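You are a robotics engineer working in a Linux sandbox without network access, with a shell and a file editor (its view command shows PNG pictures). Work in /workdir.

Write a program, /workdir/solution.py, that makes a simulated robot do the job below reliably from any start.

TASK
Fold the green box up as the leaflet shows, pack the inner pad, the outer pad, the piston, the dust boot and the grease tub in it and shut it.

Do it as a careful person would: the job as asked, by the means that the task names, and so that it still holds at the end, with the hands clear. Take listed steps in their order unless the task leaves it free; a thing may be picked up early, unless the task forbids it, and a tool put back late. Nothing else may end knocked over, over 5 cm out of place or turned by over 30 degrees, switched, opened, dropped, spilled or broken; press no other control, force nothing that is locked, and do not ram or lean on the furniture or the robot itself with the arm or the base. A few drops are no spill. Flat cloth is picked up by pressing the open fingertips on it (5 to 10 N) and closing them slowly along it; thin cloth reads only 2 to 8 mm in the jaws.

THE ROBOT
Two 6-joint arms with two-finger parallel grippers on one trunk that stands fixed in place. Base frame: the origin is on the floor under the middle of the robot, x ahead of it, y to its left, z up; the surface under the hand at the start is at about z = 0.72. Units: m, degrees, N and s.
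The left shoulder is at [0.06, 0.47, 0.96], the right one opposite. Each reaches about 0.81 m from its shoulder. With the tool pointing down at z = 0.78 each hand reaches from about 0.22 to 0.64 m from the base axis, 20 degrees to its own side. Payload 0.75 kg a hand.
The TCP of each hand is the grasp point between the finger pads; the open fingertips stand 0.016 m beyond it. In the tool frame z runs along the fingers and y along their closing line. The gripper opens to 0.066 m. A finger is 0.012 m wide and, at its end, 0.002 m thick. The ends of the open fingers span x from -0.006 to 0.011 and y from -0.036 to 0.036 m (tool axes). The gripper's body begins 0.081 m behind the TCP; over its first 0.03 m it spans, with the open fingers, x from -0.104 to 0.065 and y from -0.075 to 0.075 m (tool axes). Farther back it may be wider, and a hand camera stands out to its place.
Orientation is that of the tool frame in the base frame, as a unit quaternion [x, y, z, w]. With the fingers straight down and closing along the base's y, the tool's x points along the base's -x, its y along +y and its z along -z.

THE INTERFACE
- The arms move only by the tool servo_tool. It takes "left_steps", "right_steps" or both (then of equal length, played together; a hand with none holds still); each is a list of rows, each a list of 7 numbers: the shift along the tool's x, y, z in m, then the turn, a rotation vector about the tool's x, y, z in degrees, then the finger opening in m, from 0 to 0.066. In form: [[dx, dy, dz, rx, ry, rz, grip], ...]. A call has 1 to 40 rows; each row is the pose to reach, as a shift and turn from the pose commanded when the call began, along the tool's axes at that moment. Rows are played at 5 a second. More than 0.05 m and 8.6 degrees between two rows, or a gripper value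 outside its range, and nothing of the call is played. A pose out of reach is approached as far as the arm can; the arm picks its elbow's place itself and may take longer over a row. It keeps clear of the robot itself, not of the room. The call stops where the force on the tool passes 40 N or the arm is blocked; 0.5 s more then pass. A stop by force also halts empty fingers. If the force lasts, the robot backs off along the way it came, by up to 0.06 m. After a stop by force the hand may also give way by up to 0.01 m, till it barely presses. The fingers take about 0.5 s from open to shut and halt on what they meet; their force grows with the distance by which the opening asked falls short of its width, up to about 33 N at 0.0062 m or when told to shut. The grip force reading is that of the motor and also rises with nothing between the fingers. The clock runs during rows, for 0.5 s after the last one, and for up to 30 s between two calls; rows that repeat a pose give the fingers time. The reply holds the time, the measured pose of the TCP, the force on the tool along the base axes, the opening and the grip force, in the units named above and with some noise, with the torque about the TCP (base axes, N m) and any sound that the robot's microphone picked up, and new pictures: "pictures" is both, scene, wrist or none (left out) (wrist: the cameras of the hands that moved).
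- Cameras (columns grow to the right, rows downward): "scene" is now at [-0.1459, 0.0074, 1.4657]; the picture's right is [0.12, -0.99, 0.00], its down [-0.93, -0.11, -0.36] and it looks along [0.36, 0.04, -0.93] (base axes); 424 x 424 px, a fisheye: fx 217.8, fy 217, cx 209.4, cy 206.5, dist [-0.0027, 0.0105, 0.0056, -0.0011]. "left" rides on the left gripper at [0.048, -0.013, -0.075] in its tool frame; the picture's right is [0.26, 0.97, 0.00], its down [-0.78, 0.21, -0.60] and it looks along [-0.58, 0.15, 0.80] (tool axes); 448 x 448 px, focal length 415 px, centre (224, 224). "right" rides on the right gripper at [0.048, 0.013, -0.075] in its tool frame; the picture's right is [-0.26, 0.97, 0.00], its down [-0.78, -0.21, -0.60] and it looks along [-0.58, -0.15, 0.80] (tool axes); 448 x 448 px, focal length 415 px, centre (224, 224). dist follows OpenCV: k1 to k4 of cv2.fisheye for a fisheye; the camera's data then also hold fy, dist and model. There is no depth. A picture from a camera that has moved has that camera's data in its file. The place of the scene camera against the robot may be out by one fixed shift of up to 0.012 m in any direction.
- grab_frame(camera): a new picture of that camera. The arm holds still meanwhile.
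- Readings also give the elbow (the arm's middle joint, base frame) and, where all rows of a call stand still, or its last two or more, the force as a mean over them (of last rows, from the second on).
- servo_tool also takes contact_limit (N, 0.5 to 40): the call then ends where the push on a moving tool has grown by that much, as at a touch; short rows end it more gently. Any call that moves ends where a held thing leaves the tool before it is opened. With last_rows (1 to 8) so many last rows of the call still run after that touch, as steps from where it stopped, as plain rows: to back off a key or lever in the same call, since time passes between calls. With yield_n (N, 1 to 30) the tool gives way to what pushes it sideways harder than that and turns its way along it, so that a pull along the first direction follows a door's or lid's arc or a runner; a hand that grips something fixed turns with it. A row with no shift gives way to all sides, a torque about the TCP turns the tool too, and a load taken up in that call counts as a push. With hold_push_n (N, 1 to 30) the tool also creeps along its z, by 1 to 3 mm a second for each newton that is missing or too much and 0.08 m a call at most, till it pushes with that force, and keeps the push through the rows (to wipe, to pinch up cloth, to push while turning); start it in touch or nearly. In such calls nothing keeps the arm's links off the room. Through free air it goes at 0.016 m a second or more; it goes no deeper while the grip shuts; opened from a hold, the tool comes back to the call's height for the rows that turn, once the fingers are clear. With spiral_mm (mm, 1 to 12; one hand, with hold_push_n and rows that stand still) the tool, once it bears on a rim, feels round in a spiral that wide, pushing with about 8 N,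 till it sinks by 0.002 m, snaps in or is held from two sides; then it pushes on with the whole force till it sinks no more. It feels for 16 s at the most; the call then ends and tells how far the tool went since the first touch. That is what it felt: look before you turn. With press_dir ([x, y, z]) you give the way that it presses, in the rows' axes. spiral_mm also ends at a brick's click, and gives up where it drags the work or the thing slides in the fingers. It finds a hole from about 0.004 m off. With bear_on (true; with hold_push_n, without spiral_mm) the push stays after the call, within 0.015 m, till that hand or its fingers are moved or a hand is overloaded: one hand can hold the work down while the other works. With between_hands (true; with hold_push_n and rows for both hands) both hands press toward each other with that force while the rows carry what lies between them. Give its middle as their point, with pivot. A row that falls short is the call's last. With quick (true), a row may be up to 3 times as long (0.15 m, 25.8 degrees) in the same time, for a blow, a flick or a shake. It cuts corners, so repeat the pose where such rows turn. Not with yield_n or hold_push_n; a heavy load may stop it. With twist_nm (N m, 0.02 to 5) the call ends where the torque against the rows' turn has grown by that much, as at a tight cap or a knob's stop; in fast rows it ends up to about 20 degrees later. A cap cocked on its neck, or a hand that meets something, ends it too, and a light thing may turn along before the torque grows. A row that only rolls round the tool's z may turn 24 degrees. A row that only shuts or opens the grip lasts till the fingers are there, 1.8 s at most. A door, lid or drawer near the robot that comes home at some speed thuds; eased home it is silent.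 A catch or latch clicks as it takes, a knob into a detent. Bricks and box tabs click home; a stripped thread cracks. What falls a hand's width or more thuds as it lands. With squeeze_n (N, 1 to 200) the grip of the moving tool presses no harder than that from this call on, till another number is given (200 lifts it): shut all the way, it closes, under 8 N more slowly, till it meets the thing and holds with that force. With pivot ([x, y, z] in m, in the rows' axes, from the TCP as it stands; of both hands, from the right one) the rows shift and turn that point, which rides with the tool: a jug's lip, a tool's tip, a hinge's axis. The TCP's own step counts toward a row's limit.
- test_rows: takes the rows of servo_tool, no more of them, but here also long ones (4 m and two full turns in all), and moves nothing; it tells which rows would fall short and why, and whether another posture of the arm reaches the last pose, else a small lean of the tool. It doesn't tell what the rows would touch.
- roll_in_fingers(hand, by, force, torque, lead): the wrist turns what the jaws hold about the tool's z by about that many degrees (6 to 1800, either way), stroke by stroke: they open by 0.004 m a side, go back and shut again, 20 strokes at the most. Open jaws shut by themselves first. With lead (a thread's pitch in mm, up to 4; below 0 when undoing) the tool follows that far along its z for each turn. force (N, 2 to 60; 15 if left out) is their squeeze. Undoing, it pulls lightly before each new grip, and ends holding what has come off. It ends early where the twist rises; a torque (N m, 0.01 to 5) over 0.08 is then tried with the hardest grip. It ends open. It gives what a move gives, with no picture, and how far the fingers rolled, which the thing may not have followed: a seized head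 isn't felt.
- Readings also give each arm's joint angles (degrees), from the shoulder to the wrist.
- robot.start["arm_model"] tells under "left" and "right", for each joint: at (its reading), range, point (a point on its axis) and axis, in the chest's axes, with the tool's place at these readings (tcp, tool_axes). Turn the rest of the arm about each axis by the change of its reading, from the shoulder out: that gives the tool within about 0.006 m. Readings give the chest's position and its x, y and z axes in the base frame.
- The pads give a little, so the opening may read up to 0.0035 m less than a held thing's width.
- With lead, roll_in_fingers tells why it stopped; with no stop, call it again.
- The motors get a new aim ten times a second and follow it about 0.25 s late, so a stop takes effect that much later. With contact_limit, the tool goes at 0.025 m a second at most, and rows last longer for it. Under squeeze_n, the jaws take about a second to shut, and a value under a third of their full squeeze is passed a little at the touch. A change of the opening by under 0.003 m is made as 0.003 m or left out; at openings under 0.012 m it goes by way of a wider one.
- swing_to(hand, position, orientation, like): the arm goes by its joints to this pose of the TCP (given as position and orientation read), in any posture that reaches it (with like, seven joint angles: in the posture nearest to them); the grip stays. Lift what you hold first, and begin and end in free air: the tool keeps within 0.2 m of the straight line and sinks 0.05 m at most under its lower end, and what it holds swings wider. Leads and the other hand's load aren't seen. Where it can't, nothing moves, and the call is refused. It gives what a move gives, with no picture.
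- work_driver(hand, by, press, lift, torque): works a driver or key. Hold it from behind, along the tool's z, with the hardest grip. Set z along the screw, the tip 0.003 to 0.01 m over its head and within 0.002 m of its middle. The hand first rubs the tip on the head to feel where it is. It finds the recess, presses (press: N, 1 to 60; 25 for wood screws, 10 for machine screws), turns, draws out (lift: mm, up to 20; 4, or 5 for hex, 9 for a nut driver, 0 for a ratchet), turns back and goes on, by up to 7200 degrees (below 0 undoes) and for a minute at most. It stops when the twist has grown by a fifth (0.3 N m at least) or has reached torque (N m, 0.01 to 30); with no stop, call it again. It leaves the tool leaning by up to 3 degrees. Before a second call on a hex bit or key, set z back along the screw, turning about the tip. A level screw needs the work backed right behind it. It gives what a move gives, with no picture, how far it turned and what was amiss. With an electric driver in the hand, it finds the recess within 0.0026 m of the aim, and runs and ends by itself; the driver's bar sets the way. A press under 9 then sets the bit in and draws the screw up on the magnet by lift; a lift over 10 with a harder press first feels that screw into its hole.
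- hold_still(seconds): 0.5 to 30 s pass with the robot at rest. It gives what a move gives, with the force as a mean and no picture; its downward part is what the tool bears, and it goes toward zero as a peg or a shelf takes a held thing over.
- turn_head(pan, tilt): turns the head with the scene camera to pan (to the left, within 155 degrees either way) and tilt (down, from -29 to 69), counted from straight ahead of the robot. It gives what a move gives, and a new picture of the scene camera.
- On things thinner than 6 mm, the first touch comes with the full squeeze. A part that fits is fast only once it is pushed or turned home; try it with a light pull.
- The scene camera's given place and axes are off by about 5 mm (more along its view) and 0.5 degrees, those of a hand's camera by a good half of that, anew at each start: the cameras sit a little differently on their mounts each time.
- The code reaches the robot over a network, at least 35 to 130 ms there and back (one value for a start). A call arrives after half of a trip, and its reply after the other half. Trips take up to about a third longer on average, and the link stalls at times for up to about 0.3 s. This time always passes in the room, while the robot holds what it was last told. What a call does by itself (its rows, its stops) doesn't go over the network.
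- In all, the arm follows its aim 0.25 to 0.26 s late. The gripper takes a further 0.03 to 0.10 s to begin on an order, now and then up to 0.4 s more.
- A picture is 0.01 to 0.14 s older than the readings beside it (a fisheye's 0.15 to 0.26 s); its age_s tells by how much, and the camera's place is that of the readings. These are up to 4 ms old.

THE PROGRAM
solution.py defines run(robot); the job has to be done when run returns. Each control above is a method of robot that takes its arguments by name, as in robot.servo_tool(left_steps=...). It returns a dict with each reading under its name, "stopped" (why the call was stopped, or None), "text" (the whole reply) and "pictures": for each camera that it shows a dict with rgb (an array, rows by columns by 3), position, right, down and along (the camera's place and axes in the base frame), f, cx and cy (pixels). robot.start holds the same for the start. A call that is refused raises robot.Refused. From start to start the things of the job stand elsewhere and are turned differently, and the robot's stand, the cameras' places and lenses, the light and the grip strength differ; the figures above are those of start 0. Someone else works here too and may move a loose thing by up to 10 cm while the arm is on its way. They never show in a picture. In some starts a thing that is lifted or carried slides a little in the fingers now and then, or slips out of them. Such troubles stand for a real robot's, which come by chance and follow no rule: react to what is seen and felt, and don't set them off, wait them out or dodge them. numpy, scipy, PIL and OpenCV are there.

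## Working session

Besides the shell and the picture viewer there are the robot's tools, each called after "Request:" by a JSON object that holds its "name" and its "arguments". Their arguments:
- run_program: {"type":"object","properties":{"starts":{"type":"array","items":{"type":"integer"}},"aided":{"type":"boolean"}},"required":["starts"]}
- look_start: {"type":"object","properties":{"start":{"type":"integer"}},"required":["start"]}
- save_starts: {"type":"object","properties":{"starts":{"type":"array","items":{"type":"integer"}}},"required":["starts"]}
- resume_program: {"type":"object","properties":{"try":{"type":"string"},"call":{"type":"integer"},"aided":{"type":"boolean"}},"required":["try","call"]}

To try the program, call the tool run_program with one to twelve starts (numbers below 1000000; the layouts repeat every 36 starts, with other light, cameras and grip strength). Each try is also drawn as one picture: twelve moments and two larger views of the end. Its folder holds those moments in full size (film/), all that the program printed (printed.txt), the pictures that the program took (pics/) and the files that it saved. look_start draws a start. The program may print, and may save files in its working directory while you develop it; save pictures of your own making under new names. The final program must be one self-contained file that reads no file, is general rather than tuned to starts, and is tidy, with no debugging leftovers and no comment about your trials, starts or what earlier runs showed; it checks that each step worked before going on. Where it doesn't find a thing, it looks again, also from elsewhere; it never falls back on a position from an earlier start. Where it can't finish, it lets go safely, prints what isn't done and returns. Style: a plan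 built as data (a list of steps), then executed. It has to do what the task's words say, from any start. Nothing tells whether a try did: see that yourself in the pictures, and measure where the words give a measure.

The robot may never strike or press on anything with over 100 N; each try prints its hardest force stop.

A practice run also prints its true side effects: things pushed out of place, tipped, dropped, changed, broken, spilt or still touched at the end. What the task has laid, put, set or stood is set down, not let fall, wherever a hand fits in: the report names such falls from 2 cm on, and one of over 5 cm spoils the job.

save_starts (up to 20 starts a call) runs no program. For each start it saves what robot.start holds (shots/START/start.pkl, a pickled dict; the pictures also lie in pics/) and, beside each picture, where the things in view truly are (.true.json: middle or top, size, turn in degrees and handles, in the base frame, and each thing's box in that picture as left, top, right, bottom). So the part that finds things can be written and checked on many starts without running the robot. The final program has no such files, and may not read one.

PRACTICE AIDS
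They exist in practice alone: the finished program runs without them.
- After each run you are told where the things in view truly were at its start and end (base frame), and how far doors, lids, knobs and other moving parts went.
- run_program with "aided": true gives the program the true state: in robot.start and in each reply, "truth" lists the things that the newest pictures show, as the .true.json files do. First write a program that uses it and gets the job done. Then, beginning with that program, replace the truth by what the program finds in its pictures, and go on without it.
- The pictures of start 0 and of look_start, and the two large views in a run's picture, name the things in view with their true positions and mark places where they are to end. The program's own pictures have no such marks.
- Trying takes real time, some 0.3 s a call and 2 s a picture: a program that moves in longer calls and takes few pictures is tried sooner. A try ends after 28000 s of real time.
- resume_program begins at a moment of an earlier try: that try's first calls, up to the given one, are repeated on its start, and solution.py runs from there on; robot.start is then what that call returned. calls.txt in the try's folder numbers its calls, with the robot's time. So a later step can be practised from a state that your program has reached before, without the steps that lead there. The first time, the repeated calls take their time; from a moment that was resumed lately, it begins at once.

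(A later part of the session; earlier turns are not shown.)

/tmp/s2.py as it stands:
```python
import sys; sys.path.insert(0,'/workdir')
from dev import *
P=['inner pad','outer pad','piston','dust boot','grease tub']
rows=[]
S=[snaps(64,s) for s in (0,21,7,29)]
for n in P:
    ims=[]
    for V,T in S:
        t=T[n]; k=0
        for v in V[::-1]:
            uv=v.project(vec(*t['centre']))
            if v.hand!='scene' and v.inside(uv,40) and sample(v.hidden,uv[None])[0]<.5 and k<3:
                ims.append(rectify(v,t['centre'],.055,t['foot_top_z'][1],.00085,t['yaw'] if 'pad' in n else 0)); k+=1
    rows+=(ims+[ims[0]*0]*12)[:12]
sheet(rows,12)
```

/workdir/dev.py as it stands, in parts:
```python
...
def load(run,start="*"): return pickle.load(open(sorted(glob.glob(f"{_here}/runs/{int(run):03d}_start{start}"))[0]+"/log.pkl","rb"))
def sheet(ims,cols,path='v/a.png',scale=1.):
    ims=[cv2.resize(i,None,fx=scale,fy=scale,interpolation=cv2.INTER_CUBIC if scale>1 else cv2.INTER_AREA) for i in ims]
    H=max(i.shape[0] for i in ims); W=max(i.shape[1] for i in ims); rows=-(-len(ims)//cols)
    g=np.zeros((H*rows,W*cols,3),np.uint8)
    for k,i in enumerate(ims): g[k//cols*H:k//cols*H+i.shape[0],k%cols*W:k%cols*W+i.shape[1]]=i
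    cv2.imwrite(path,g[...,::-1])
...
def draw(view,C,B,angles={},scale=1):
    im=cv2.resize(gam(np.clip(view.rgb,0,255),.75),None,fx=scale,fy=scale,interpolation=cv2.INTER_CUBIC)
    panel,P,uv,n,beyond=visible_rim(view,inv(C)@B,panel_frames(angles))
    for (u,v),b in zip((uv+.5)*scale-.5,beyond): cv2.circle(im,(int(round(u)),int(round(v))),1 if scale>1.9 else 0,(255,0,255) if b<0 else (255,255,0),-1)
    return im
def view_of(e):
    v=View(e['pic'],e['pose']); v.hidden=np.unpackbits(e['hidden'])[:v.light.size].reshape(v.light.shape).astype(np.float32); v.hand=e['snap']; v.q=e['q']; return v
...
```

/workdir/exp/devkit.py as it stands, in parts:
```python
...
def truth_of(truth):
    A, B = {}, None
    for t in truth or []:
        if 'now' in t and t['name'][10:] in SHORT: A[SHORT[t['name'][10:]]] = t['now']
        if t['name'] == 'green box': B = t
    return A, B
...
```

```bash
cd /workdir; cat src/m_crease.py src/n_ears.py src/o_front.py src/p_lid.py
```

```text
# ---------------------------------------------------------------- creasing a panel while the other hand holds its neighbour flat
# A crease's axes: origin on the table under the hinge, x toward the panel that stays flat, z up.
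# A flat panel is first pinched up by its edge. Once it keeps a small angle, the outer finger gets under it and takes it along its arc.
# Card springs back, so it is bent too far and held there for some seconds.

LEANS = (0, -8, 8, -16, 16, -24, 24, -32, 32)
YIELD, CREASE_MOMENT = 14., 1.25


def set_of(bend, held=False):
    """The angle that a crease keeps after it was bent this far."""
    return max(0., (.655 if held else .56) * (bend - YIELD))


def crease_axes(name, along):
    """A crease's axes in the flat blank, at a distance along its hinge."""
    _, point, axis, _ = PANELS[name]
    return frame(np.array([np.cross(axis, EZ), axis, EZ]).T, point * (1, 1, 0) + axis * along)


def crease_size(name):
    """How far a panel stands out from its hinge, and the force at its edge that bends it."""
    outline = PANELS[name][3]
    corners = apply(inv(crease_axes(name, 0)), np.c_[outline, np.zeros(len(outline))])
    length = -corners[:, 0].min()
    return length, CREASE_MOMENT * np.ptp(corners[:, 1]) / length


def face_point(radius, angle):
    """A point of a folded panel's outer face, in its crease's axes."""
    c, s = np.cos(np.radians(angle)), np.sin(np.radians(angle))
    return vec(-radius * c - CARD / 2 * s, 0, CARD / 2 + radius * s - CARD / 2 * c)


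def jaw_pose(crease, point, tilt, width, lean, side, finger):
    """The tool's pose with its inner (1) or outer (-1) fingertip at a point. It tilts about the hinge, and leans along it."""
    z = turn(EY, tilt) @ turn(EX, lean) @ -EZ
    lowest = .0047 * abs(np.sin(np.radians(lean)))
    return crease @ tool_pose(point + turn(EY, tilt) @ EZ * lowest, z, side * turn(EY, tilt) @ EX, side * finger, width)


def pinch_stroke(crease, length, start, lean, side, goal=40.):
    """The inner fingertip presses the flat neighbour, the outer one squeezes the edge, and the hand tilts about the first."""
    inner = vec(WIDE - .0045 + face_point(length, start)[0], 0, CARD)
    press, push = crease[:3, :3] @ (0, 0, -15), crease[:3, :3] @ (4, 0, -14)

    def reach(bend):
        x, _, z = face_point(length, bend) - inner
        return np.degrees(np.arctan2(z, -x)), np.hypot(x, z)

    def at(height, tilt, width):
        return jaw_pose(crease, inner + EZ * height, tilt, width, lean, side, 1)

    above, near, down = (at(height, -3.2, WIDE) for height in (.065, .01, 0))
    path = [(reach(bend)[0] - reach(start)[0] - 3.2, reach(bend)[1]) for bend in np.linspace(start, goal, 7)]
    over = [Way(at(0, tilt, width), width - .011, push, .02, width) for tilt, width in path]
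    over[0].wait, over[-1].wait = 2, 2
    free = at(0, path[-1][0], WIDE)
    return ([Way(above, WIDE), Way(near, WIDE)], [Way(down, WIDE, step=.004), Way(down, WIDE, press, wait=1), *over],
            [Way(free, WIDE, press / 2, wait=1), Way(raised(free, .015), WIDE), Way(raised(near, .025), WIDE)])


def rub_stroke(crease, length, force, lean, side, goal=58.):
    """The outer fingertip comes down on the table, bears on the panel's edge and takes it up by friction."""
    def at(point, bend=0.):
        return jaw_pose(crease, point, -4 + .25 * bend, WIDE, lean, side, -1)

    def push(size, slant):
        return crease[:3, :3] @ turn(EY, slant) @ EX * size

    foot = vec(-length - .007, 0, 0)
    up = [Way(at(foot), WIDE, push(4, 90), .004, wait=1), Way(at(foot + EX * .007), WIDE, push(1.6 * force, 35), .003, wait=2)]
    up += [Way(at(face_point(length, bend), bend), WIDE, push(force * (1.5 + .7 * bend / goal), max(0, bend - 25)), .005) for bend in np.linspace(4, goal, 9)]
    up[-1].wait = 2
    return ([Way(at(foot + EZ * .07), WIDE), Way(at(foot + EZ * .01), WIDE)], up,
            [Way(at(face_point(length, goal) + (-.022, 0, .005), goal), WIDE), Way(at(foot + EZ * .05), WIDE)])


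def arc_stroke(crease, length, force, start, goal, tilt, lean, side):
    """The outer finger gets under the panel's edge, takes it along its arc, and lets it come back."""
    first = np.clip(face_point(length, start)[2] - .001, .004, .012)

    def at(bend, gap=0., height=0.):
        overlap = np.interp(bend, (30, 80), (first, .012))
        by_edge = face_point(length, bend) + overlap * (turn(EY, tilt) @ (.1, 0, -1))
        by_tip = face_point(length - overlap, bend)
        point = by_edge + (by_tip - by_edge) * np.interp(bend - tilt, (80, 95), (0, 1))
        return jaw_pose(crease, point + (-gap, 0, height), tilt, WIDE, lean, side, -1)

    def push(bend):
        size = np.interp(bend, (0, 35, 70, 130), (2.5 + force, 3.5 + force, 2 + force, 1.4 * force))
        return crease[:3, :3] @ turn(EY, max(0, bend - 90)) @ EX * size

    angles = [a for a in (*range(11, 50, 7), *range(54, 180, 9)) if start + 3 < a < goal - 3] + [goal]
    up = [Way(at(start, .008), WIDE, step=.006), Way(at(start), WIDE, push(start) * (start < 30), .004, wait=1)]
    up += [Way(at(bend), WIDE, push(bend), .006 if bend < 40 else .012) for bend in angles]
    rest = max(set_of(goal), start, 30)
    back = [Way(at(bend), WIDE, push(bend) * (bend - rest) / (goal - rest), .015) for bend in np.arange(goal - 15, rest, -15)]
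    return [Way(at(start, .008, .05), WIDE), Way(at(start, .008, .008), WIDE)], up, back + [Way(at(rest, .008), WIDE), Way(at(rest, .008, .05), WIDE)]


def play(room, hand, parts, linger=0., squeeze=200):
    """Plays a stroke of three parts: the way there, the work, and, after holding the card bent for a while, the way back."""
    rig, (toward, work, back) = room.rig, parts
    room.travel(hand, toward[0].pose, toward[0].grip)
    rig.follow(hand, toward[1:])
    rig.settle(hand)
    done = rig.follow(hand, work, squeeze_n=squeeze)
    sync(rig, room, 'work', hand)  # DEV
    if done and linger:
        done = rig.press_home(hand, work[-1].force, linger)
        sync(rig, room, 'held', hand)  # DEV
    if not done:
        back = [Way(rig.arm[hand].aim, back[-1].grip, wait=1), Way(raised(rig.arm[hand].aim, .05), back[-1].grip)]
    return rig.follow(hand, back, squeeze_n=200) and done


def lift_options(room, name, alongs):
    start, length = room.angles.get(name, 0.), crease_size(name)[0]
    return [(abs(lean) / 8 + .2 * k, pinch_stroke(room.box @ crease_axes(name, along), length, start, lean, side))
            for k, along in enumerate(alongs) for lean in LEANS[:7] for side in (1, -1)], (name, PANELS[name][0])


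def arc_options(room, name, alongs, goal):
    start = max(3., room.angles.get(name, 0.))
    return [(abs(lean) / 20 + .2 * k + abs(tilt + 5) / 8, arc_stroke(room.box @ crease_axes(name, along), *crease_size(name), start, goal, tilt, lean, side))
            for k, along in enumerate(alongs) for tilt in (-5, -2) for lean in LEANS for side in (1, -1)], (name, PANELS[name][0])


def lift_edge(room, hand, name, alongs):
    """Pinches a flat panel up by its edge."""
    play(room, hand, room.best(hand, *lift_options(room, name, alongs), name), squeeze=10)
    room.angles[name] = 8.


def take_over(room, hand, name, alongs, goal, linger):
    """Bends a panel whose edge is off the table to an angle."""
    play(room, hand, room.best(hand, *arc_options(room, name, alongs, goal), name), linger)
    room.angles[name] = max(room.angles[name], set_of(goal, linger > 4))
# ---------------------------------------------------------------- folding an ear in
# An ear's axes: origin at the foot of its hinge, x along the side wall, y into the box, z up the hinge.
# One finger sweeps round the hinge behind the ear, and then pinches it to the wall against the other.

EAR_TOP = .0457


def ear_axes(room, name):
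    side = PANELS[name][0]
    across, along = np.sign(PANELS[side][1][0]), -np.sign(PANELS[name][1][1])
    T = room.box @ panel_frames(room.angles)[side]
    return apply(T, (PANELS[side][1][0], PANELS[name][1][1], CARD / 2)), T[:3, :3] @ np.array([along * EY, EZ, across * EX]).T


def ear_stroke(foot, axes, z, side, start, goal, radius=.035, depth=.016):
    """The stroke that takes an ear from start to goal and back until it stands free."""
    wall, inward, up = axes.T
    R = tool_pose(np.zeros(3), z, side * inward * (1, 1, 0))[:3, :3]
    pusher, other = (finger_end(depth) * (1, s, 1) @ R.T for s in (side, -side))
    closing = side * R[:, 1]

    def pushing(angle, gap):
        c, s = np.cos(np.radians(angle)), np.sin(np.radians(angle))
        along, behind = -c * wall + s * inward, -s * wall - c * inward
        out = np.interp(angle, (-50, 0), (.025, radius))
        tip = foot + up * (EAR_TOP - depth) + along * (out - (pusher @ along).mean()) + behind * (CARD / 2 + gap - (pusher @ behind).min())
        return tip, (np.dot(tip - foot, inward) + (other @ inward).max() + CARD / 2) / np.dot(closing, inward)

    def at(angle, gap=0., height=0.):
        tip, width = pushing(angle, gap)
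        if angle < 90:
            width = pushing(min(90, angle + 40), gap)[1]
        width = np.clip(width + np.interp(angle, (100, 135), (.012, -.001)), 0, WIDE)
        return frame(R, tip + EZ * height - R @ (TIP + EY * side * width / 2)), width

    first = min(start, 0) if start < 40 else start
    ways = [at(first, .008, .05), at(first, .008, -.004)] + [at(a, 0, np.interp(a, (40, 110), (-.004, 0))) for a in np.arange(first, goal, 11.)] + [at(goal)]
    stroke = [Way(pose, width, step=.01 if k else .025) for k, (pose, width) in enumerate(ways)]
    stroke[-1].grip, stroke[-1].wait = 0., 3
    return stroke + [Way(*at(a, gap, height), step=.015) for a, gap, height in ((160, 0, 0), (140, 0, 0), (120, 0, 0), (100, .002, 0), (90, .004, .005), (90, .004, .05))]


def ear_options(room, name, goal=172):
    foot, axes = ear_axes(room, name)
    outward, wall = unit(-axes[:, 1] * (1, 1, 0)), axes[:, 0]
    options = []
    for tilt in (8, 0, -8):
        for lean in (-16, -24, -32, -39):
            z = -unit(EZ + outward * np.tan(np.radians(tilt)) + wall * np.tan(np.radians(lean)))
            options += [(abs(lean) / 20 + (8 - tilt) / 16, ear_stroke(foot, axes, z, side, room.angles.get(name, 0.), goal)) for side in (1, -1)]
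    return options, (name, PANELS[name][0])


def fold_ear(room, hand, name, goal=172):
    rig = room.rig
    stroke = room.best(hand, *ear_options(room, name, goal), name)
    room.travel(hand, stroke[0].pose, stroke[0].grip)
    for a, b, f in ((1, 11, 200), (11, -12, 200), (-12, -6, 12)): rig.follow(hand, stroke[a:b], squeeze_n=f); sync(rig, room, name, hand)  # DEV
    rig.follow(hand, stroke[-6:], squeeze_n=200)
    room.angles[name] = set_of(goal)


def upright_options(room, name):
    """Strokes that push a side wall in until its ears stand on the floor."""
    outward, options = np.sign(PANELS[name][1][0]) * EX, []
    for along in (-.04, -.015, .015, .04):
        for lean in LEANS:
            for tilt in (10, 0):
                for y in (EY, -EY):
                    R = tool_pose(np.zeros(3), -(EZ + outward * np.tan(np.radians(tilt)) + EY * np.tan(np.radians(lean))), y)[:3, :3]
                    shut = np.vstack([finger_end(.015 / -R[2, 2]) * (1, s, 1) for s in (1, -1)]) @ R.T
                    far, near = (room.box @ frame(R, outward * (x - (shut @ outward).min()) + (0, along, .034) - R @ TIP) for x in (.124, .099))
                    options.append((abs(lean) / 20 + (10 - tilt) / 10, [Way(raised(far, .05), 0.), Way(far, 0.), Way(near, 0., room.box[:3, :3] @ outward * -2, .005, wait=1),
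                                                                         Way(far, 0., step=.012), Way(raised(far, .05), 0.)]))
    return options, (name,)


def set_upright(room, hand, name):
    stroke = room.best(hand, *upright_options(room, name), name)
    room.travel(hand, stroke[0].pose, 0.)
    room.rig.follow(hand, stroke[1:3]); sync(room.rig, room, 'nudge', hand)  # DEV
    room.rig.follow(hand, stroke[3:])
    room.angles[name] = 90
# ---------------------------------------------------------------- raising the front wall and rolling the inner wall over
# The tool leans out over the front, so that its fingers are a ramp under the inner wall's edge.

INNER_HINGE, INNER_EDGE = -.1315, -.1763
FRONT_WALL = ('front', 'top', 'inner', 'floor', 'fearL', 'fearR')


def front_frames(front, top, inner):
    return panel_frames({'front': front, 'top': top, 'inner': inner})


def front_jaws(room, tip, tilt, lean, side, finger, width):
    """The tool's pose with its inner (1) or outer (-1) fingertip at a point of the box."""
    R = turn(EX, tilt)
    lowest = .0047 * abs(np.sin(np.radians(lean)))
    return room.box @ tool_pose(tip + R @ EZ * lowest, R @ turn(EY, lean) @ -EZ, side * R @ EY, side * finger, width)


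def under_edge(along, shape, overlap, slope):
    """Where a fingertip is that carries the inner wall's edge on a face rising at this slope, or pushes the wall once that is steeper."""
    T = front_frames(*shape)['inner']
    steep = np.radians(max(slope, sum(shape)))
    return apply(T, (along, INNER_EDGE, 0)) + overlap * vec(0, np.cos(steep), -np.sin(steep))


def scoop_stroke(room, along, lean, side, tilt=36, goal=80):
    """The outer fingertip gets under the edge and swings the front wall up."""
    def at(tip, push=(0, 0), step=.025):
        return Way(front_jaws(room, tip, tilt, lean, side, -1, .03), .03, room.box[:3, :3] @ (0, *push), step)

    slope, (start, top, inner) = 84 - tilt, (room.angles.get(name, 0.) for name in ('front', 'top', 'inner'))
    foot = under_edge(along, (start, top, inner), .013, slope)
    foot[2] = max(foot[2], .004)
    arc = [under_edge(along, (front, min(26, top + .5 * (front - start)), inner + min(6, .3 * (front - start))), .013, slope) for front in np.linspace(start + 5, goal, 9)]
    stroke = [at(foot + (0, -.025, .07)), at(foot + (0, -.025, .01)), at(foot - EY * .025, step=.005), at(foot, step=.006)]
    stroke += [at(tip, (2, 1), .012) for tip in arc]
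    rest = under_edge(along, (set_of(goal) - 8, top, inner), .005, slope)
    return stroke + [at(tip, step=.02) for tip in arc[-2:3:-1]] + [at(rest), at(rest + (0, -.025, .01)), at(rest + (0, -.03, .05))]


def roll_stroke(room, along, lean, side):
    """The inner fingertip stands the front wall up, wipes the inner wall over and down until its tabs meet the floor,
    and lands on the floor before it. The outer finger backs the front wall."""
    def at(front, top, inner, reach, push, shift=(0, 0, 0), step=.01):
        angle = front + top + inner
        tilt = np.interp(angle, (170, 205, 240), (35, 8, -12))
        tip = under_edge(along, (front, top, inner), INNER_HINGE - INNER_EDGE - reach, 113 - tilt) + shift
        tip = tip - turn(EX, tilt)[:, 1] * np.interp(angle, (150, 200), (.002, 0))
        width = np.clip(backed(tip, tilt) + np.interp(angle, (190, 215), (.008, 0)), .018, WIDE - .002)
        return Way(front_jaws(room, tip, tilt, lean, side, 1, width), width, room.box[:3, :3] @ (0, *push), step)

    front, top, inner = (room.angles[name] for name in ('front', 'top', 'inner'))
    stroke = [at(front, top, inner, .025, (0, 0), shift, .025) for shift in ((0, -.05, .04), (0, -.025, 0))]
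    stroke += [at(max(front, angle), top + more, inner + more, .02, (more * .5, 0)) for angle, more in ((0, 0), (50, 2), (66, 4), (80, 5), (89, 7))]
    stroke += [at(90, max(top + 7, shape[0]), max(inner + 7, shape[1]), reach, push) for *shape, reach, push in (
        (42, 15, .022, (5, -3)), (62, 17, .025, (3, -6)), (82, 20, .028, (1, -8)), (96, 26, .031, (2, -7)), (98, 40, .035, (3, -5)),
        (98, 52, .04, (4, -3)), (98, 59, .047, (4, -3)))]
    return stroke


def backed(tip, tilt):
    """The opening at which the outer finger touches the upright front wall, with the inner fingertip at a point."""
    _, closing, up = turn(EX, tilt).T
    corner = vec(0, -.078, .0497) - tip
    by_tip = (tip[1] + .078) / closing[1]
    return max(by_tip, -np.dot(corner, closing) - .1 * max(0, np.dot(corner, up))) if np.dot(corner, up) > 0 else by_tip


def seat_way(room, along, lean, side, tilt, push):
    """The fingers squeeze the inner wall home."""
    tip = vec(along, -.066, .004)
    width = backed(tip, tilt)
    return Way(front_jaws(room, tip, tilt, lean, side, 1, width), 0., room.box[:3, :3] @ (0, *push), .005, width, 5)


def front_options(stroke_of, room):
    return [(abs(lean) / 20 + abs(along) * 10, stroke_of(room, along, lean, side)) for along in (0, -.02, .02) for lean in LEANS[:7] for side in (1, -1)]


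def lift_front(room, hand):
    """Takes the inner wall's edge off the table; the bend goes into the crease behind it."""
    crease = room.box @ frame(p=(0, -.0034, 0)) @ crease_axes('top', 0)
    options = [(abs(lean) / 8, rub_stroke(crease, .0482, crease_size('inner')[1], lean, side)) for lean in LEANS[:5] for side in (1, -1)]
    play(room, hand, room.best(hand, options, FRONT_WALL, 'inner wall'))
    room.angles.update(top=16, inner=3)


def raise_front(room, hand):
    stroke = room.best(hand, front_options(scoop_stroke, room), FRONT_WALL, 'front wall')
    room.travel(hand, stroke[0].pose, stroke[0].grip)
    room.rig.follow(hand, stroke[:2])
    room.rig.settle(hand)
    for a, b in ((2, 13), (13, 99)): room.rig.follow(hand, stroke[a:b]); sync(room.rig, room, 'scoop', hand)  # DEV
    room.angles.update(front=35, top=15, inner=3)


def roll_over(room, hand):
    rig = room.rig
    options = [(abs(lean) / 20 + abs(along) * 10, roll_stroke(room, along, lean, side) + [seat_way(room, along, lean, side, tilt, (2, -3)) for tilt in (-12, -5)])
               for along in (0, -.02, .02) for lean in LEANS[:7] for side in (1, -1)]
    stroke = room.best(hand, options, FRONT_WALL, 'roll')
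    room.travel(hand, stroke[0].pose, stroke[0].grip)
    for a, b in ((1, 7), (7, 9), (9, 11), (11, 13), (13, 14), (14, 15)): rig.follow(hand, stroke[a:b], squeeze_n=200); sync(rig, room, 'roll', hand)  # DEV
    for k in range(3): rig.wait(3); sync(rig, room, 'wait', hand)
    rig.follow(hand, stroke[15:]); sync(rig, room, 'turn', hand)
    rig.wait(4); sync(rig, room, 'wait', hand)
    pose = stroke[-1].pose
    rig.follow(hand, [Way(pose, .035, wait=2), Way(raised(pose, .1), .035)])
    room.angles.update(front=90, top=90, inner=90)
# ---------------------------------------------------------------- shutting the lid
# One hand takes the lid over with shut fingers. The other holds the tray down, and later steers the flap in.

LID_HINGE, FLAP_HINGE, FLAP_EDGE = .1247, .2678, .3072
LID = ('back', 'lid', 'flap', 'wingL', 'wingR')


def lid_point(along, distance, swing):
    """A point of the lid's outer face; the back wall takes the first 90 degrees of the swing, and the lid's crease the rest."""
    return apply(panel_frames({'back': min(swing, 90), 'lid': max(swing - 90, 0)})['lid'], (along, LID_HINGE + distance, 0))


def shut_fingers(room, point, R, toward):
    """The tool's pose with the fingertips' foremost corner, in a direction, at a point of the box."""
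    ends = np.vstack([finger_end(0) * (1, s, 1) for s in (1, -1)]) @ R.T
    foremost = ends[ends @ toward > (ends @ toward).max() - .001].mean(0)
    return room.box @ frame(R, point - foremost * (0, 1, 1) - R @ TIP)


def lid_finger(room, point, tilt, lean, side, toward, force, step=.012, wait=0):
    R = tool_pose(np.zeros(3), turn(EY, lean) @ turn(EX, -tilt) @ -EZ, side * EX)[:3, :3]
    return Way(shut_fingers(room, point, R, toward), 0., room.box[:3, :3] @ toward * force, step, wait=wait)


def lid_lift_stroke(room, along, lean, side, goal=56):
    """The fingers' side bears on the corner between lid and flap and takes it up by friction, so that it stays off the table."""
    def at(swing, force, shift=(0, 0, 0), step=.012):
        return lid_finger(room, lid_point(along, FLAP_HINGE - LID_HINGE, swing) + (0, .0015, .001) + shift, 28, lean, side, -EY, force, step)

    stroke = [at(0, 0, (0, .035, .06), .025), at(0, 0, (0, .035, .005), .025), at(0, 4, step=.008)]
    stroke += [at(swing, np.interp(swing, (0, 20, 45), (7, 5.5, 3))) for swing in np.linspace(0, goal, 9)]
    return stroke + [at(swing, 1, step=.02) for swing in (42, 30)] + [at(18, 0, (0, .01, 0)), at(18, 0, (0, .04, 0), .025)]


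def swing_stroke(room, along, lean, side):
    """The fingers get under the lid and take it over, always drawing it outward a little, so that the back wall stands up first.
    In three parts: up to where the tray must be let go, down to where the flap is steered, and home."""
    def at(swing, distance, force, step=.012, wait=0, shift=(0, 0, 0)):
        tilt = np.interp(swing, (55, 110), (50, 28))
        return lid_finger(room, lid_point(along, distance, swing) + shift, tilt, lean, side, turn(EX, max(swing, 60)) @ EZ, force, step, wait)

    up = [at(9, .125, 0, .025, shift=(0, .065, .03)), at(9, .125, 0, .025, shift=(0, .05, 0))]
    up += [at(swing, np.interp(swing, (9, 55, 90), (.124, .118, .124)), np.interp(swing, (20, 60), (0, 1.5))) for swing in (9, 20, 30, 40, 50, 60, 70, 80, 90)]
    up += [at(100, .126, 2, wait=5), at(112, .128, 2), at(122, .09, 3), at(130, .05, 4.5), at(143, .052, 4.5)]
    down = [at(158, .055, 3.5, .005, 2)]
    home = [at(165, .057, 10, .003), at(172, .058, 14, .003, 2), at(180, .06, 16, .004, 3)]
    return up, down, home + [Way(raised(home[-1].pose, .06), 0.)]


def lid_options(stroke_of, room):
    return [(abs(lean) / 15 + abs(along) * 10, stroke_of(room, along, lean, side)) for along in (0, -.03) for lean in LEANS[:5] for side in (1, -1)]


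def steer_stroke(room, along, lean, side, swing=158.):
    """The fingers' side pushes the flap's edge in until it hangs over the tray, stays while the lid comes down, and leaves."""
    R = tool_pose(np.zeros(3), turn(EY, lean) @ turn(EX, 24 - 3 * side) @ -EZ, side * EX)[:3, :3]

    def at(y, z, force=0., step=.025):
        return Way(shut_fingers(room, vec(along, y, z), R, EY), 0., room.box[:3, :3] @ EY * force, step)

    return [at(-.108, .068), at(-.085, .066, 0, .008), at(-.072, .061, 4, .005), at(-.059, .057, 6, .005)], [at(-.085, .06, 0, .01), at(-.11, .11)]


def ridge_stroke(room, along, lean, side):
    """Shut fingers press the front wall down, and lean out of the flap's way."""
    def at(shift, force=(0, 0, 0), step=.025):
        way = lid_finger(room, vec(along, -.0735, .052) + shift, -45, lean, side, -EZ, 0, step)
        way.force = room.box[:3, :3] @ force
        return way

    return [at((0, -.03, .06)), at((0, 0, .008))], [at((0, 0, 0), step=.004), at((0, 0, 0), (0, 0, -18)), at((0, 0, 0), (0, 5, -18))], [at((0, 0, 0)), at((0, -.035, .015), step=.012)]


def shut_lid(room, hand='left'):
    rig, helper = room.rig, OTHER[hand]
    toward, press, leave = room.best(helper, lid_options(ridge_stroke, room), FRONT_WALL, 'front wall')
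    room.travel(helper, toward[0].pose, 0.)
    rig.follow(helper, toward[1:])
    rig.settle(helper)
    rig.follow(helper, press); sync(rig, room, 'ridge', helper)  # DEV
    lift = room.best(hand, lid_options(lid_lift_stroke, room), LID, 'lid')
    room.travel(hand, lift[0].pose, 0.)
    for a, b in ((1, 8), (8, 12), (12, 99)): rig.follow(hand, lift[a:b]); sync(rig, room, 'lift', hand)  # DEV
    room.angles.update(back=16, lid=3)
    swings = [(cost, parts) for cost, parts in lid_options(swing_stroke, room) if min(slack(rig.arm[hand].joints(way.pose)) for way in sum(parts, [])) > 8]
    up = room.best(hand, [(cost, parts[0]) for cost, parts in swings], LID, 'lid')
    down, home = next(parts[1:] for _, parts in swings if parts[0] is up)
    room.travel(hand, up[0].pose, 0.)
    for a, b in ((1, 7), (7, 13), (13, 14), (14, 99)): rig.follow(hand, up[a:b]); sync(rig, room, 'up', hand)  # DEV
    rig.follow(helper, leave); sync(rig, room, 'left', helper)  # DEV
    rig.follow(hand, down); sync(rig, room, 'down', hand)  # DEV
    room.angles.update(back=90, lid=68)
    steer, away = room.best(helper, [(abs(lean) / 15 + abs(side - np.sign(rig.arm[helper].aim[:3, 1] @ room.box[:3, 0])), steer_stroke(room, 0, lean, side)) for lean in LEANS[:5] for side in (1, -1)], LID + FRONT_WALL, 'flap')
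    rig.follow(helper, steer[:1])
    rig.settle(helper)
    for k in (1, 2, 3): rig.follow(helper, steer[k:k + 1]); sync(rig, room, 'steer', helper)  # DEV
    for k in (0, 1): rig.follow(hand, home[k:k + 1]); sync(rig, room, 'home', hand)  # DEV
    rig.follow(helper, away); sync(rig, room, 'away', helper)  # DEV
    for k in (2, 3): rig.follow(hand, home[k:k + 1]); sync(rig, room, 'home', hand)  # DEV
```

```bash
cd /workdir; cat exp/steps.py exp/d3.py exp/f1.py exp/e8.py exp/g1.py exp/s2.py; cat dev.py; cat /tmp/b1.py
```

```text
def fold(rig, room, h, name, alongs, goal, linger, least):
    for k in range(3):
        if room.angles.get(name, 0) < 8:
            lift_edge(room, h, name, alongs); a = room.angles[name]; cheat(rig, room, h); sync(rig, room, 'lifted'); room.angles[name] = a
        take_over(room, h, name, alongs, goal, linger); cheat(rig, room, h); sync(rig, room, 'SET')
        if room.angles.get(name, 0) >= least: return
    raise Trouble('no crease')
def move(rig, room, hand, pos):
    for h in HANDS: room.park(h)
    t = SIDE[hand]; drag(room, hand, vec(*pos, 0), ((0, 0), (0, .02 * t), (0, .04 * t))); cheat(rig, room, hand); sync(rig, room, 'dragged'); room.park(hand)
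def free(room, holder): room.park(OTHER[holder]); let_go(room, holder); room.park(holder)
def ear(rig, room, holder, name):
    s, t = (-1 if name[-1] == 'L' else 1), SIDE[holder]
    room.angles['side' + name[-1]] = 84
    hold(room, holder, 'floor', [(s * .1045, t * y) for y in (.055, .04, .028, .015)], t * EY, [ear_options(room, name)], backing=True)
    fold_ear(room, OTHER[holder], name); cheat(rig, room, OTHER[holder]); sync(rig, room, 'SET'); free(room, holder); cheat(rig, room); sync(rig, room, 'free')
def upright(rig, room, holder, name):
    t = SIDE[holder]; hold(room, holder, 'floor', [(0, .04 * t), (0, 0)], t * EY, [upright_options(room, name)])
    set_upright(room, OTHER[holder], name); cheat(rig, room, OTHER[holder]); sync(rig, room, 'SET'); free(room, holder); cheat(rig, room); sync(rig, room, 'free')

def crease(rig, room, holder, panel, spots, away, name, alongs, goal, linger, least):
    hold(room, holder, panel, spots, away, [lift_options(room, name, alongs), arc_options(room, name, alongs, goal)])
    fold(rig, room, OTHER[holder], name, alongs, goal, linger, least)
def run(robot):
    rig, room = lab(robot)
    try:
        move(rig, room, 'right', (.37, .10))
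        hold(room, 'right', 'floor', [(-.04, -.055)], -EY)
        fold(rig, room, 'left', 'sideR', (-.05, -.03), 154, 9, 89); free(room, 'right')
        move(rig, room, 'right', (.415, .08))
        hold(room, 'right', 'floor', [(.02, -.05)], -EY)
        fold(rig, room, 'left', 'sideL', (.05, .03), 154, 9, 89); free(room, 'right')
        move(rig, room, 'right', (.43, .05))
        ear(rig, room, 'right', 'bearL')
        ear(rig, room, 'left', 'fearL'); upright(rig, room, 'left', 'sideL')
        move(rig, room, 'right', (.345, .01))
        ear(rig, room, 'right', 'bearR')
        ear(rig, room, 'left', 'fearR'); upright(rig, room, 'left', 'sideR')
        move(rig, room, 'left', (.39, .01)); hold(room, 'left', 'floor', [(0, .055), (0, .04)], EY, lean=34)
        lift_front(room, 'right'); cheat(rig, room, 'right'); sync(rig, room, 'SET')
        raise_front(room, 'right'); cheat(rig, room, 'right'); sync(rig, room, 'SET')
        roll_over(room, 'right'); cheat(rig, room, 'right'); sync(rig, room, 'SET')
    except Trouble as e: print('TROUBLE', e)
    finally:
        save(rig)
def run(robot):
    rig, room = lab(robot)
    try:
        free(room, 'left')
        move(rig, room, 'right', (.402, -.1))
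        for name, spots, alongs, goal, linger, least in (('wingL', [(.04,.18),(0,.18)], (.03,.015), 152, 9, 80), ('wingR', [(-.04,.185),(0,.185)], (-.03,-.015), 152, 9, 80), ('flap', [(-.06,.185),(-.03,.185)], (.06,.03), 125, 0, 40)):
            crease(rig, room, 'right', 'lid', spots, -EY, name, alongs, goal, linger, least)
            free(room, 'right'); cheat(rig, room); sync(rig, room, 'free')
    except Trouble as e: print('TROUBLE', e)
    finally:
        save(rig)
def run(robot):
    rig, room = lab(robot)
    try:
        hand = 'right'
        def at(z, w, side, tilt=-3): return room.box @ tool_pose((0, -.0733, z), turn(EX, tilt) @ -EZ, side * EY)
        opts = [(0, [Way(at(.09, .03, s), .03), Way(at(.02, .03, s), .03), Way(at(.02, .03, s), 0., wait=5, width=.009)]) for s in (1, -1)]
        stroke = room.best(hand, opts, FRONT_WALL, 'front')
        room.travel(hand, stroke[0].pose, .03); rig.follow(hand, stroke[1:2]); rig.settle(hand)
        P = stroke[1].pose
        rig.follow(hand, stroke[2:], squeeze_n=7); sync(rig, room, 'light', hand)
        rig.wait(3); sync(rig, room, 'wait', hand)
        for f in (8, 16):
            rig.follow(hand, [Way(P, 0., -EZ * f, wait=5)]); sync(rig, room, 'down', hand)
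        rig.follow(hand, [Way(P, 0., wait=5)], squeeze_n=14); sync(rig, room, 'firm', hand)
        for f in (12, 24):
            rig.follow(hand, [Way(P, 0., -EZ * f, wait=5)]); sync(rig, room, 'down', hand)
        rig.follow(hand, [Way(rig.arm[hand].pose, .03, wait=2), Way(stroke[0].pose, .03)], squeeze_n=200)
        cheat(rig, room, 'right'); sync(rig, room, 'SET')
    except Trouble as e: print('TROUBLE', e)
    finally:
        save(rig)
def run(robot):
    rig, room = lab(robot)
    try:
        cheat(rig, room); room.angles.update(back=0., lid=0.)
        shut_lid(room)
        for k in range(3): rig.wait(4); cheat(rig, room); sync(rig, room, 'wait')
        for h in HANDS: rig.look(h); room.park(h)
        cheat(rig, room); sync(rig, room, 'END')
    except Trouble as e: print('TROUBLE', e)
    finally:
        save(rig)
def run(robot):
    rig, room = lab(robot)
    try:
        get_bearings(room); survey(room); print('time', rig.reply['time'])
    except Exception as e:
        import traceback; traceback.print_exc()
    save(rig)
import glob,os,sys,pickle,json
_here=os.path.dirname(os.path.abspath(__file__))
for _f in sorted(glob.glob(_here+'/src/[a-y]_*.py')): exec(compile(open(_f).read(),_f,'exec'))
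np.set_printoptions(precision=3,suppress=True,linewidth=170)
exec(open(_here+'/exp/devkit.py').read())
def load(run,start="*"): return pickle.load(open(sorted(glob.glob(f"{_here}/runs/{int(run):03d}_start{start}"))[0]+"/log.pkl","rb"))
def sheet(ims,cols,path='v/a.png',scale=1.):
    ims=[cv2.resize(i,None,fx=scale,fy=scale,interpolation=cv2.INTER_CUBIC if scale>1 else cv2.INTER_AREA) for i in ims]
    H=max(i.shape[0] for i in ims); W=max(i.shape[1] for i in ims); rows=-(-len(ims)//cols)
    g=np.zeros((H*rows,W*cols,3),np.uint8)
    for k,i in enumerate(ims): g[k//cols*H:k//cols*H+i.shape[0],k%cols*W:k%cols*W+i.shape[1]]=i
    cv2.imwrite(path,g[...,::-1])
def gam(i,g=.6): return (255*(i/255.)**g).astype(np.uint8)
def draw(view,C,B,angles={},scale=1):
    im=cv2.resize(gam(np.clip(view.rgb,0,255),.75),None,fx=scale,fy=scale,interpolation=cv2.INTER_CUBIC)
    panel,P,uv,n,beyond=visible_rim(view,inv(C)@B,panel_frames(angles))
    for (u,v),b in zip((uv+.5)*scale-.5,beyond): cv2.circle(im,(int(round(u)),int(round(v))),1 if scale>1.9 else 0,(255,0,255) if b<0 else (255,255,0),-1)
    return im
def view_of(e):
    v=View(e['pic'],e['pose']); v.hidden=np.unpackbits(e['hidden'])[:v.light.size].reshape(v.light.shape).astype(np.float32); v.hand=e['snap']; v.q=e['q']; return v
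def arm_of(e,h):
    a=Arm(h); vars(a).update(e['arms'][h]); return a
def box_of(e):
    s=pickle.loads(e['state']); return s['box'] if isinstance(s,dict) else s
def tips(run,h,lo=0,hi=999):
    for e in load(run):
        if 'reply' in e and lo<=e['n']<=hi and e['state'] and box_of(e) is not None:
            a=arm_of(e,h); B=box_of(e); T=inv(B)@a.pose
            print(e['n'],*[(apply(T,TIP+EY*s*a.width/2)*1000).round(1) for s in (-1,1)],'z',T[:3,2].round(2),'F',(B[:3,:3].T@a.force).round(),'g',e['reply'][h+'_grasp_force'],'w',round(a.width*1000,1),'ask',round(a.grip*1000,1))
def dry(run,start,n=9999):
    A=load(run,start); e=[e for e in A if 'reply' in e and e['n']<=n][-1]
    rig=Rig.__new__(Rig); rig.arm={h:arm_of(e,h) for h in HANDS}; rig.log=[]; rig.carrying=False; rig.reply=e['reply']; rig.rows=0; rig.trace=[]; rig.scene_error=e['scene_error']
    def send(tracks,**o):
        rig.rows+=max(map(len,tracks.values()))+3
        for h,t in tracks.items():
            a=rig.arm[h]; a.command,a.grip=t[-1]; a.q=a.goal; a.width=a.grip
        return True
    rig.send=send; rig.look=lambda c:None; rig.wait=lambda s:setattr(rig,"rows",rig.rows+5*s); room=Room(rig); vars(room).update(pickle.loads(e['state'])); room.bench=unpack_bench(A[-1]['bench'])
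    return rig,room
def sync(*a): pass
_base={}
def fresh(box,angles,src=(65,0),parts=False):
    if src not in _base: _base[src]=dry(*src)
    rig,room=_base[src]; room.box=frame(turn(EZ,box[2]),(box[0],box[1],TABLE)); room.angles=dict(angles)
    if not parts: room.parts={}
    for h,a in rig.arm.items(): a.q=a.goal=a.joints(PARK[h]); a.command=PARK[h]; a.grip=a.width=0.
    return rig,room
def trial(box,angles,f,src=(65,0)):
    import io,contextlib,re
    rig,room=fresh(box,angles,src); o=io.StringIO()
    with contextlib.redirect_stdout(o):
        try: r=f(room)
        except Trouble as e: r=np.inf
    if r is None: r=sum(map(float,re.findall(r'cost (\S+)',o.getvalue())))
    return '  -  ' if r>99 else '%5.1f'%r
def table(title,angles,fs,xs=(.36,.38,.40,.42),ys=(-.02,.02,.06,.1,.14,.18),yaw=0,src=(65,0)):
    print(title,'yaw',yaw,'| y',ys)
    for x in xs: print('%.2f'%x,' | '.join(''.join(trial((x,y,yaw),angles,f,src) for y in ys) for f in fs),flush=True)
def map_picture(b,k=3):
    im=cv2.applyColorMap(np.clip(b.heights*255/.16,0,255).astype(np.uint8),cv2.COLORMAP_JET)[...,::-1].copy()
    im[b.heights==0]=(90,90,90); im[b.bare]=(230,210,170); im[~b.top]=0
    im=cv2.resize(im[::-1,::-1],None,fx=k,fy=k,interpolation=cv2.INTER_NEAREST)
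    for y in np.arange(-.7,.7,.1): im[::6,int((.757-y)/.006*k)]=255 if abs(y)>.01 else (255,0,255)
    for x in np.arange(.2,.8,.1): im[int((.877-x)/.006*k),::6]=255
    return im
def why(room,hand,stroke,touch):
    arm,other=room.rig.arm[hand],room.rig.arm[OTHER[hand]]; js=[None]
    for w in stroke: js.append(arm.joints(w.pose,js[-1]))
    js=js[1:]; s=[slack(q) for q in js]; k=int(np.argmin(s)); out='slack %.0f@%d %s'%(s[k],k,None if js[k] is None else js[k].round())
    others=arm_balls(other,other.q,other.width); G={}
    for k,(q,w) in enumerate(zip(js,stroke)):
        if q is None: continue
        b=arm_balls(arm,q,w.width)
        g=dict(deck=distances(b,[DECK])-RADII,things=room.bench.clearance(b)-RADII,other=(np.linalg.norm(b[:,None]-others,axis=2)-RADII).min(1)-.004-RADII,
               body=(distances(b,[BENCH]+room.panels())-RADII)[~ON_FINGER],fing=(distances(b,room.panels(touch))-RADII)[ON_FINGER])
        for n,v in g.items(): G[n]=min(G.get(n,(9,0)),(v.min(),k))
    return out+' '+' '.join('%s %.0f@%d'%(n,v*1000,k) for n,(v,k) in G.items() if v<.012)
def shot(s):
    d=pickle.load(open(f'{_here}/shots/{s}/start.pkl','rb')); T={}
    for f in glob.glob(f'{_here}/shots/{s}/pics/*.true.json'):
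        T.update({t['name']:t for t in json.load(open(f))['things']})
    V={}
    for c,p in d['pictures'].items():
        v=V[c]=View(p); v.hand=c
        if c!='scene': v.hidden=finger_mask(v,CAMERA[c],WIDE,14)
    return V,T
def snaps(run,s='*'):
    L=load(run,s); E=[e for e in L if 'snap' in e]; last=[e for e in L if 'reply' in e][-1]; T={}; V=[]
    for e in E:
        v=view_of(e); v.truth={t['name']:t for t in e['truth'] or []}; T.update(v.truth)
        if e['snap']!='scene':
            a=arm_of(last,e['snap']); v.pose=a.true_pose(e['q'])@a.mount
        V.append(v)
    return V,T
def rectify(v,c,half,z,cell=.001,yaw=0):
    g=np.arange(-half,half,cell); x,y=np.meshgrid(g,g); R=turn(EZ,yaw)
    P=np.stack([x,y,0*x],-1)@R.T+(c[0],c[1],z)
    return np.clip(sample(v.rgb,v.project(P)),0,255).astype(np.uint8)
import sys; sys.path.insert(0,'/workdir')
from dev import *
D=[]
for r in (50,51,57,59,60,63):
    L=load(r)
    for i,e in enumerate(L):
        if 'snap' in e:
            st=pickle.loads([x for x in L[:i] if 'reply' in x][-1]['state']); nx=[x for x in L[i:] if 'reply' in x]
            A={**st['angles'],**truth_of(e['truth'])[0]}
            D.append((r,e,st['box'],A))
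pickle.dump(D,open('/tmp/boxpics.pkl','wb'))
H=[k for k,d in enumerate(D) if d[1]['snap']!='scene']; print(len(D),[(k,D[k][0]) for k in H])
idx=[H[k] for k in np.linspace(1,len(H)-1,9).astype(int)]+[k for k,d in enumerate(D) if d[1]['snap']=='scene'][-1:]
sheet([draw(view_of(D[k][1]),D[k][1]['pose'],D[k][2],D[k][3]) for k in idx],5,scale=.8); print(idx)
```

```bash
cd /workdir; cat > /tmp/b1.py <<'E'
import sys; sys.path.insert(0,'/workdir')
from dev import *
D=[]
for r in (50,51,57,59,60,63):
    L=load(r)
    for i,e in enumerate(L):
        if 'snap' in e:
            prev=[x for x in L[:i] if 'reply' in x and x.get('state')]
            if not prev: continue
            st=pickle.loads(prev[-1]['state'])
            if not isinstance(st,dict) or st.get('box') is None: continue
            A={**st['angles'],**truth_of(e['truth'])[0]}
            D.append((r,e,st['box'],A))
pickle.dump(D,open('/tmp/boxpics.pkl','wb'))
H=[k for k,d in enumerate(D) if d[1]['snap']!='scene']; print(len(D),[(k,D[k][0]) for k in H])
idx=[H[k] for k in np.linspace(1,len(H)-1,9).astype(int)]+[k for k,d in enumerate(D) if d[1]['snap']=='scene'][-1:]
sheet([draw(view_of(D[k][1]),D[k][1]['pose'],D[k][2],D[k][3]) for k in idx],5,scale=.8); print(idx)
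E
python3 /tmp/b1.py && echo OK
```

```text
58 [(0, 50), (1, 50), (2, 50), (3, 50), (4, 50), (5, 50), (6, 50), (8, 50), (10, 50), (11, 50), (13, 50), (15, 50), (16, 50), (17, 50), (18, 50), (19, 51), (21, 51), (23, 51), (25, 51), (26, 51), (28, 51), (30, 51), (32, 51), (33, 51), (34, 51), (35, 51), (36, 57), (37, 57), (38, 59), (39, 60), (40, 60), (41, 60), (42, 60), (44, 60), (45, 60), (46, 60), (48, 60), (49, 60), (50, 60), (55, 63), (56, 63)]
[1, 5, 13, 19, 28, 35, 40, 46, 56, 57]
OK
```

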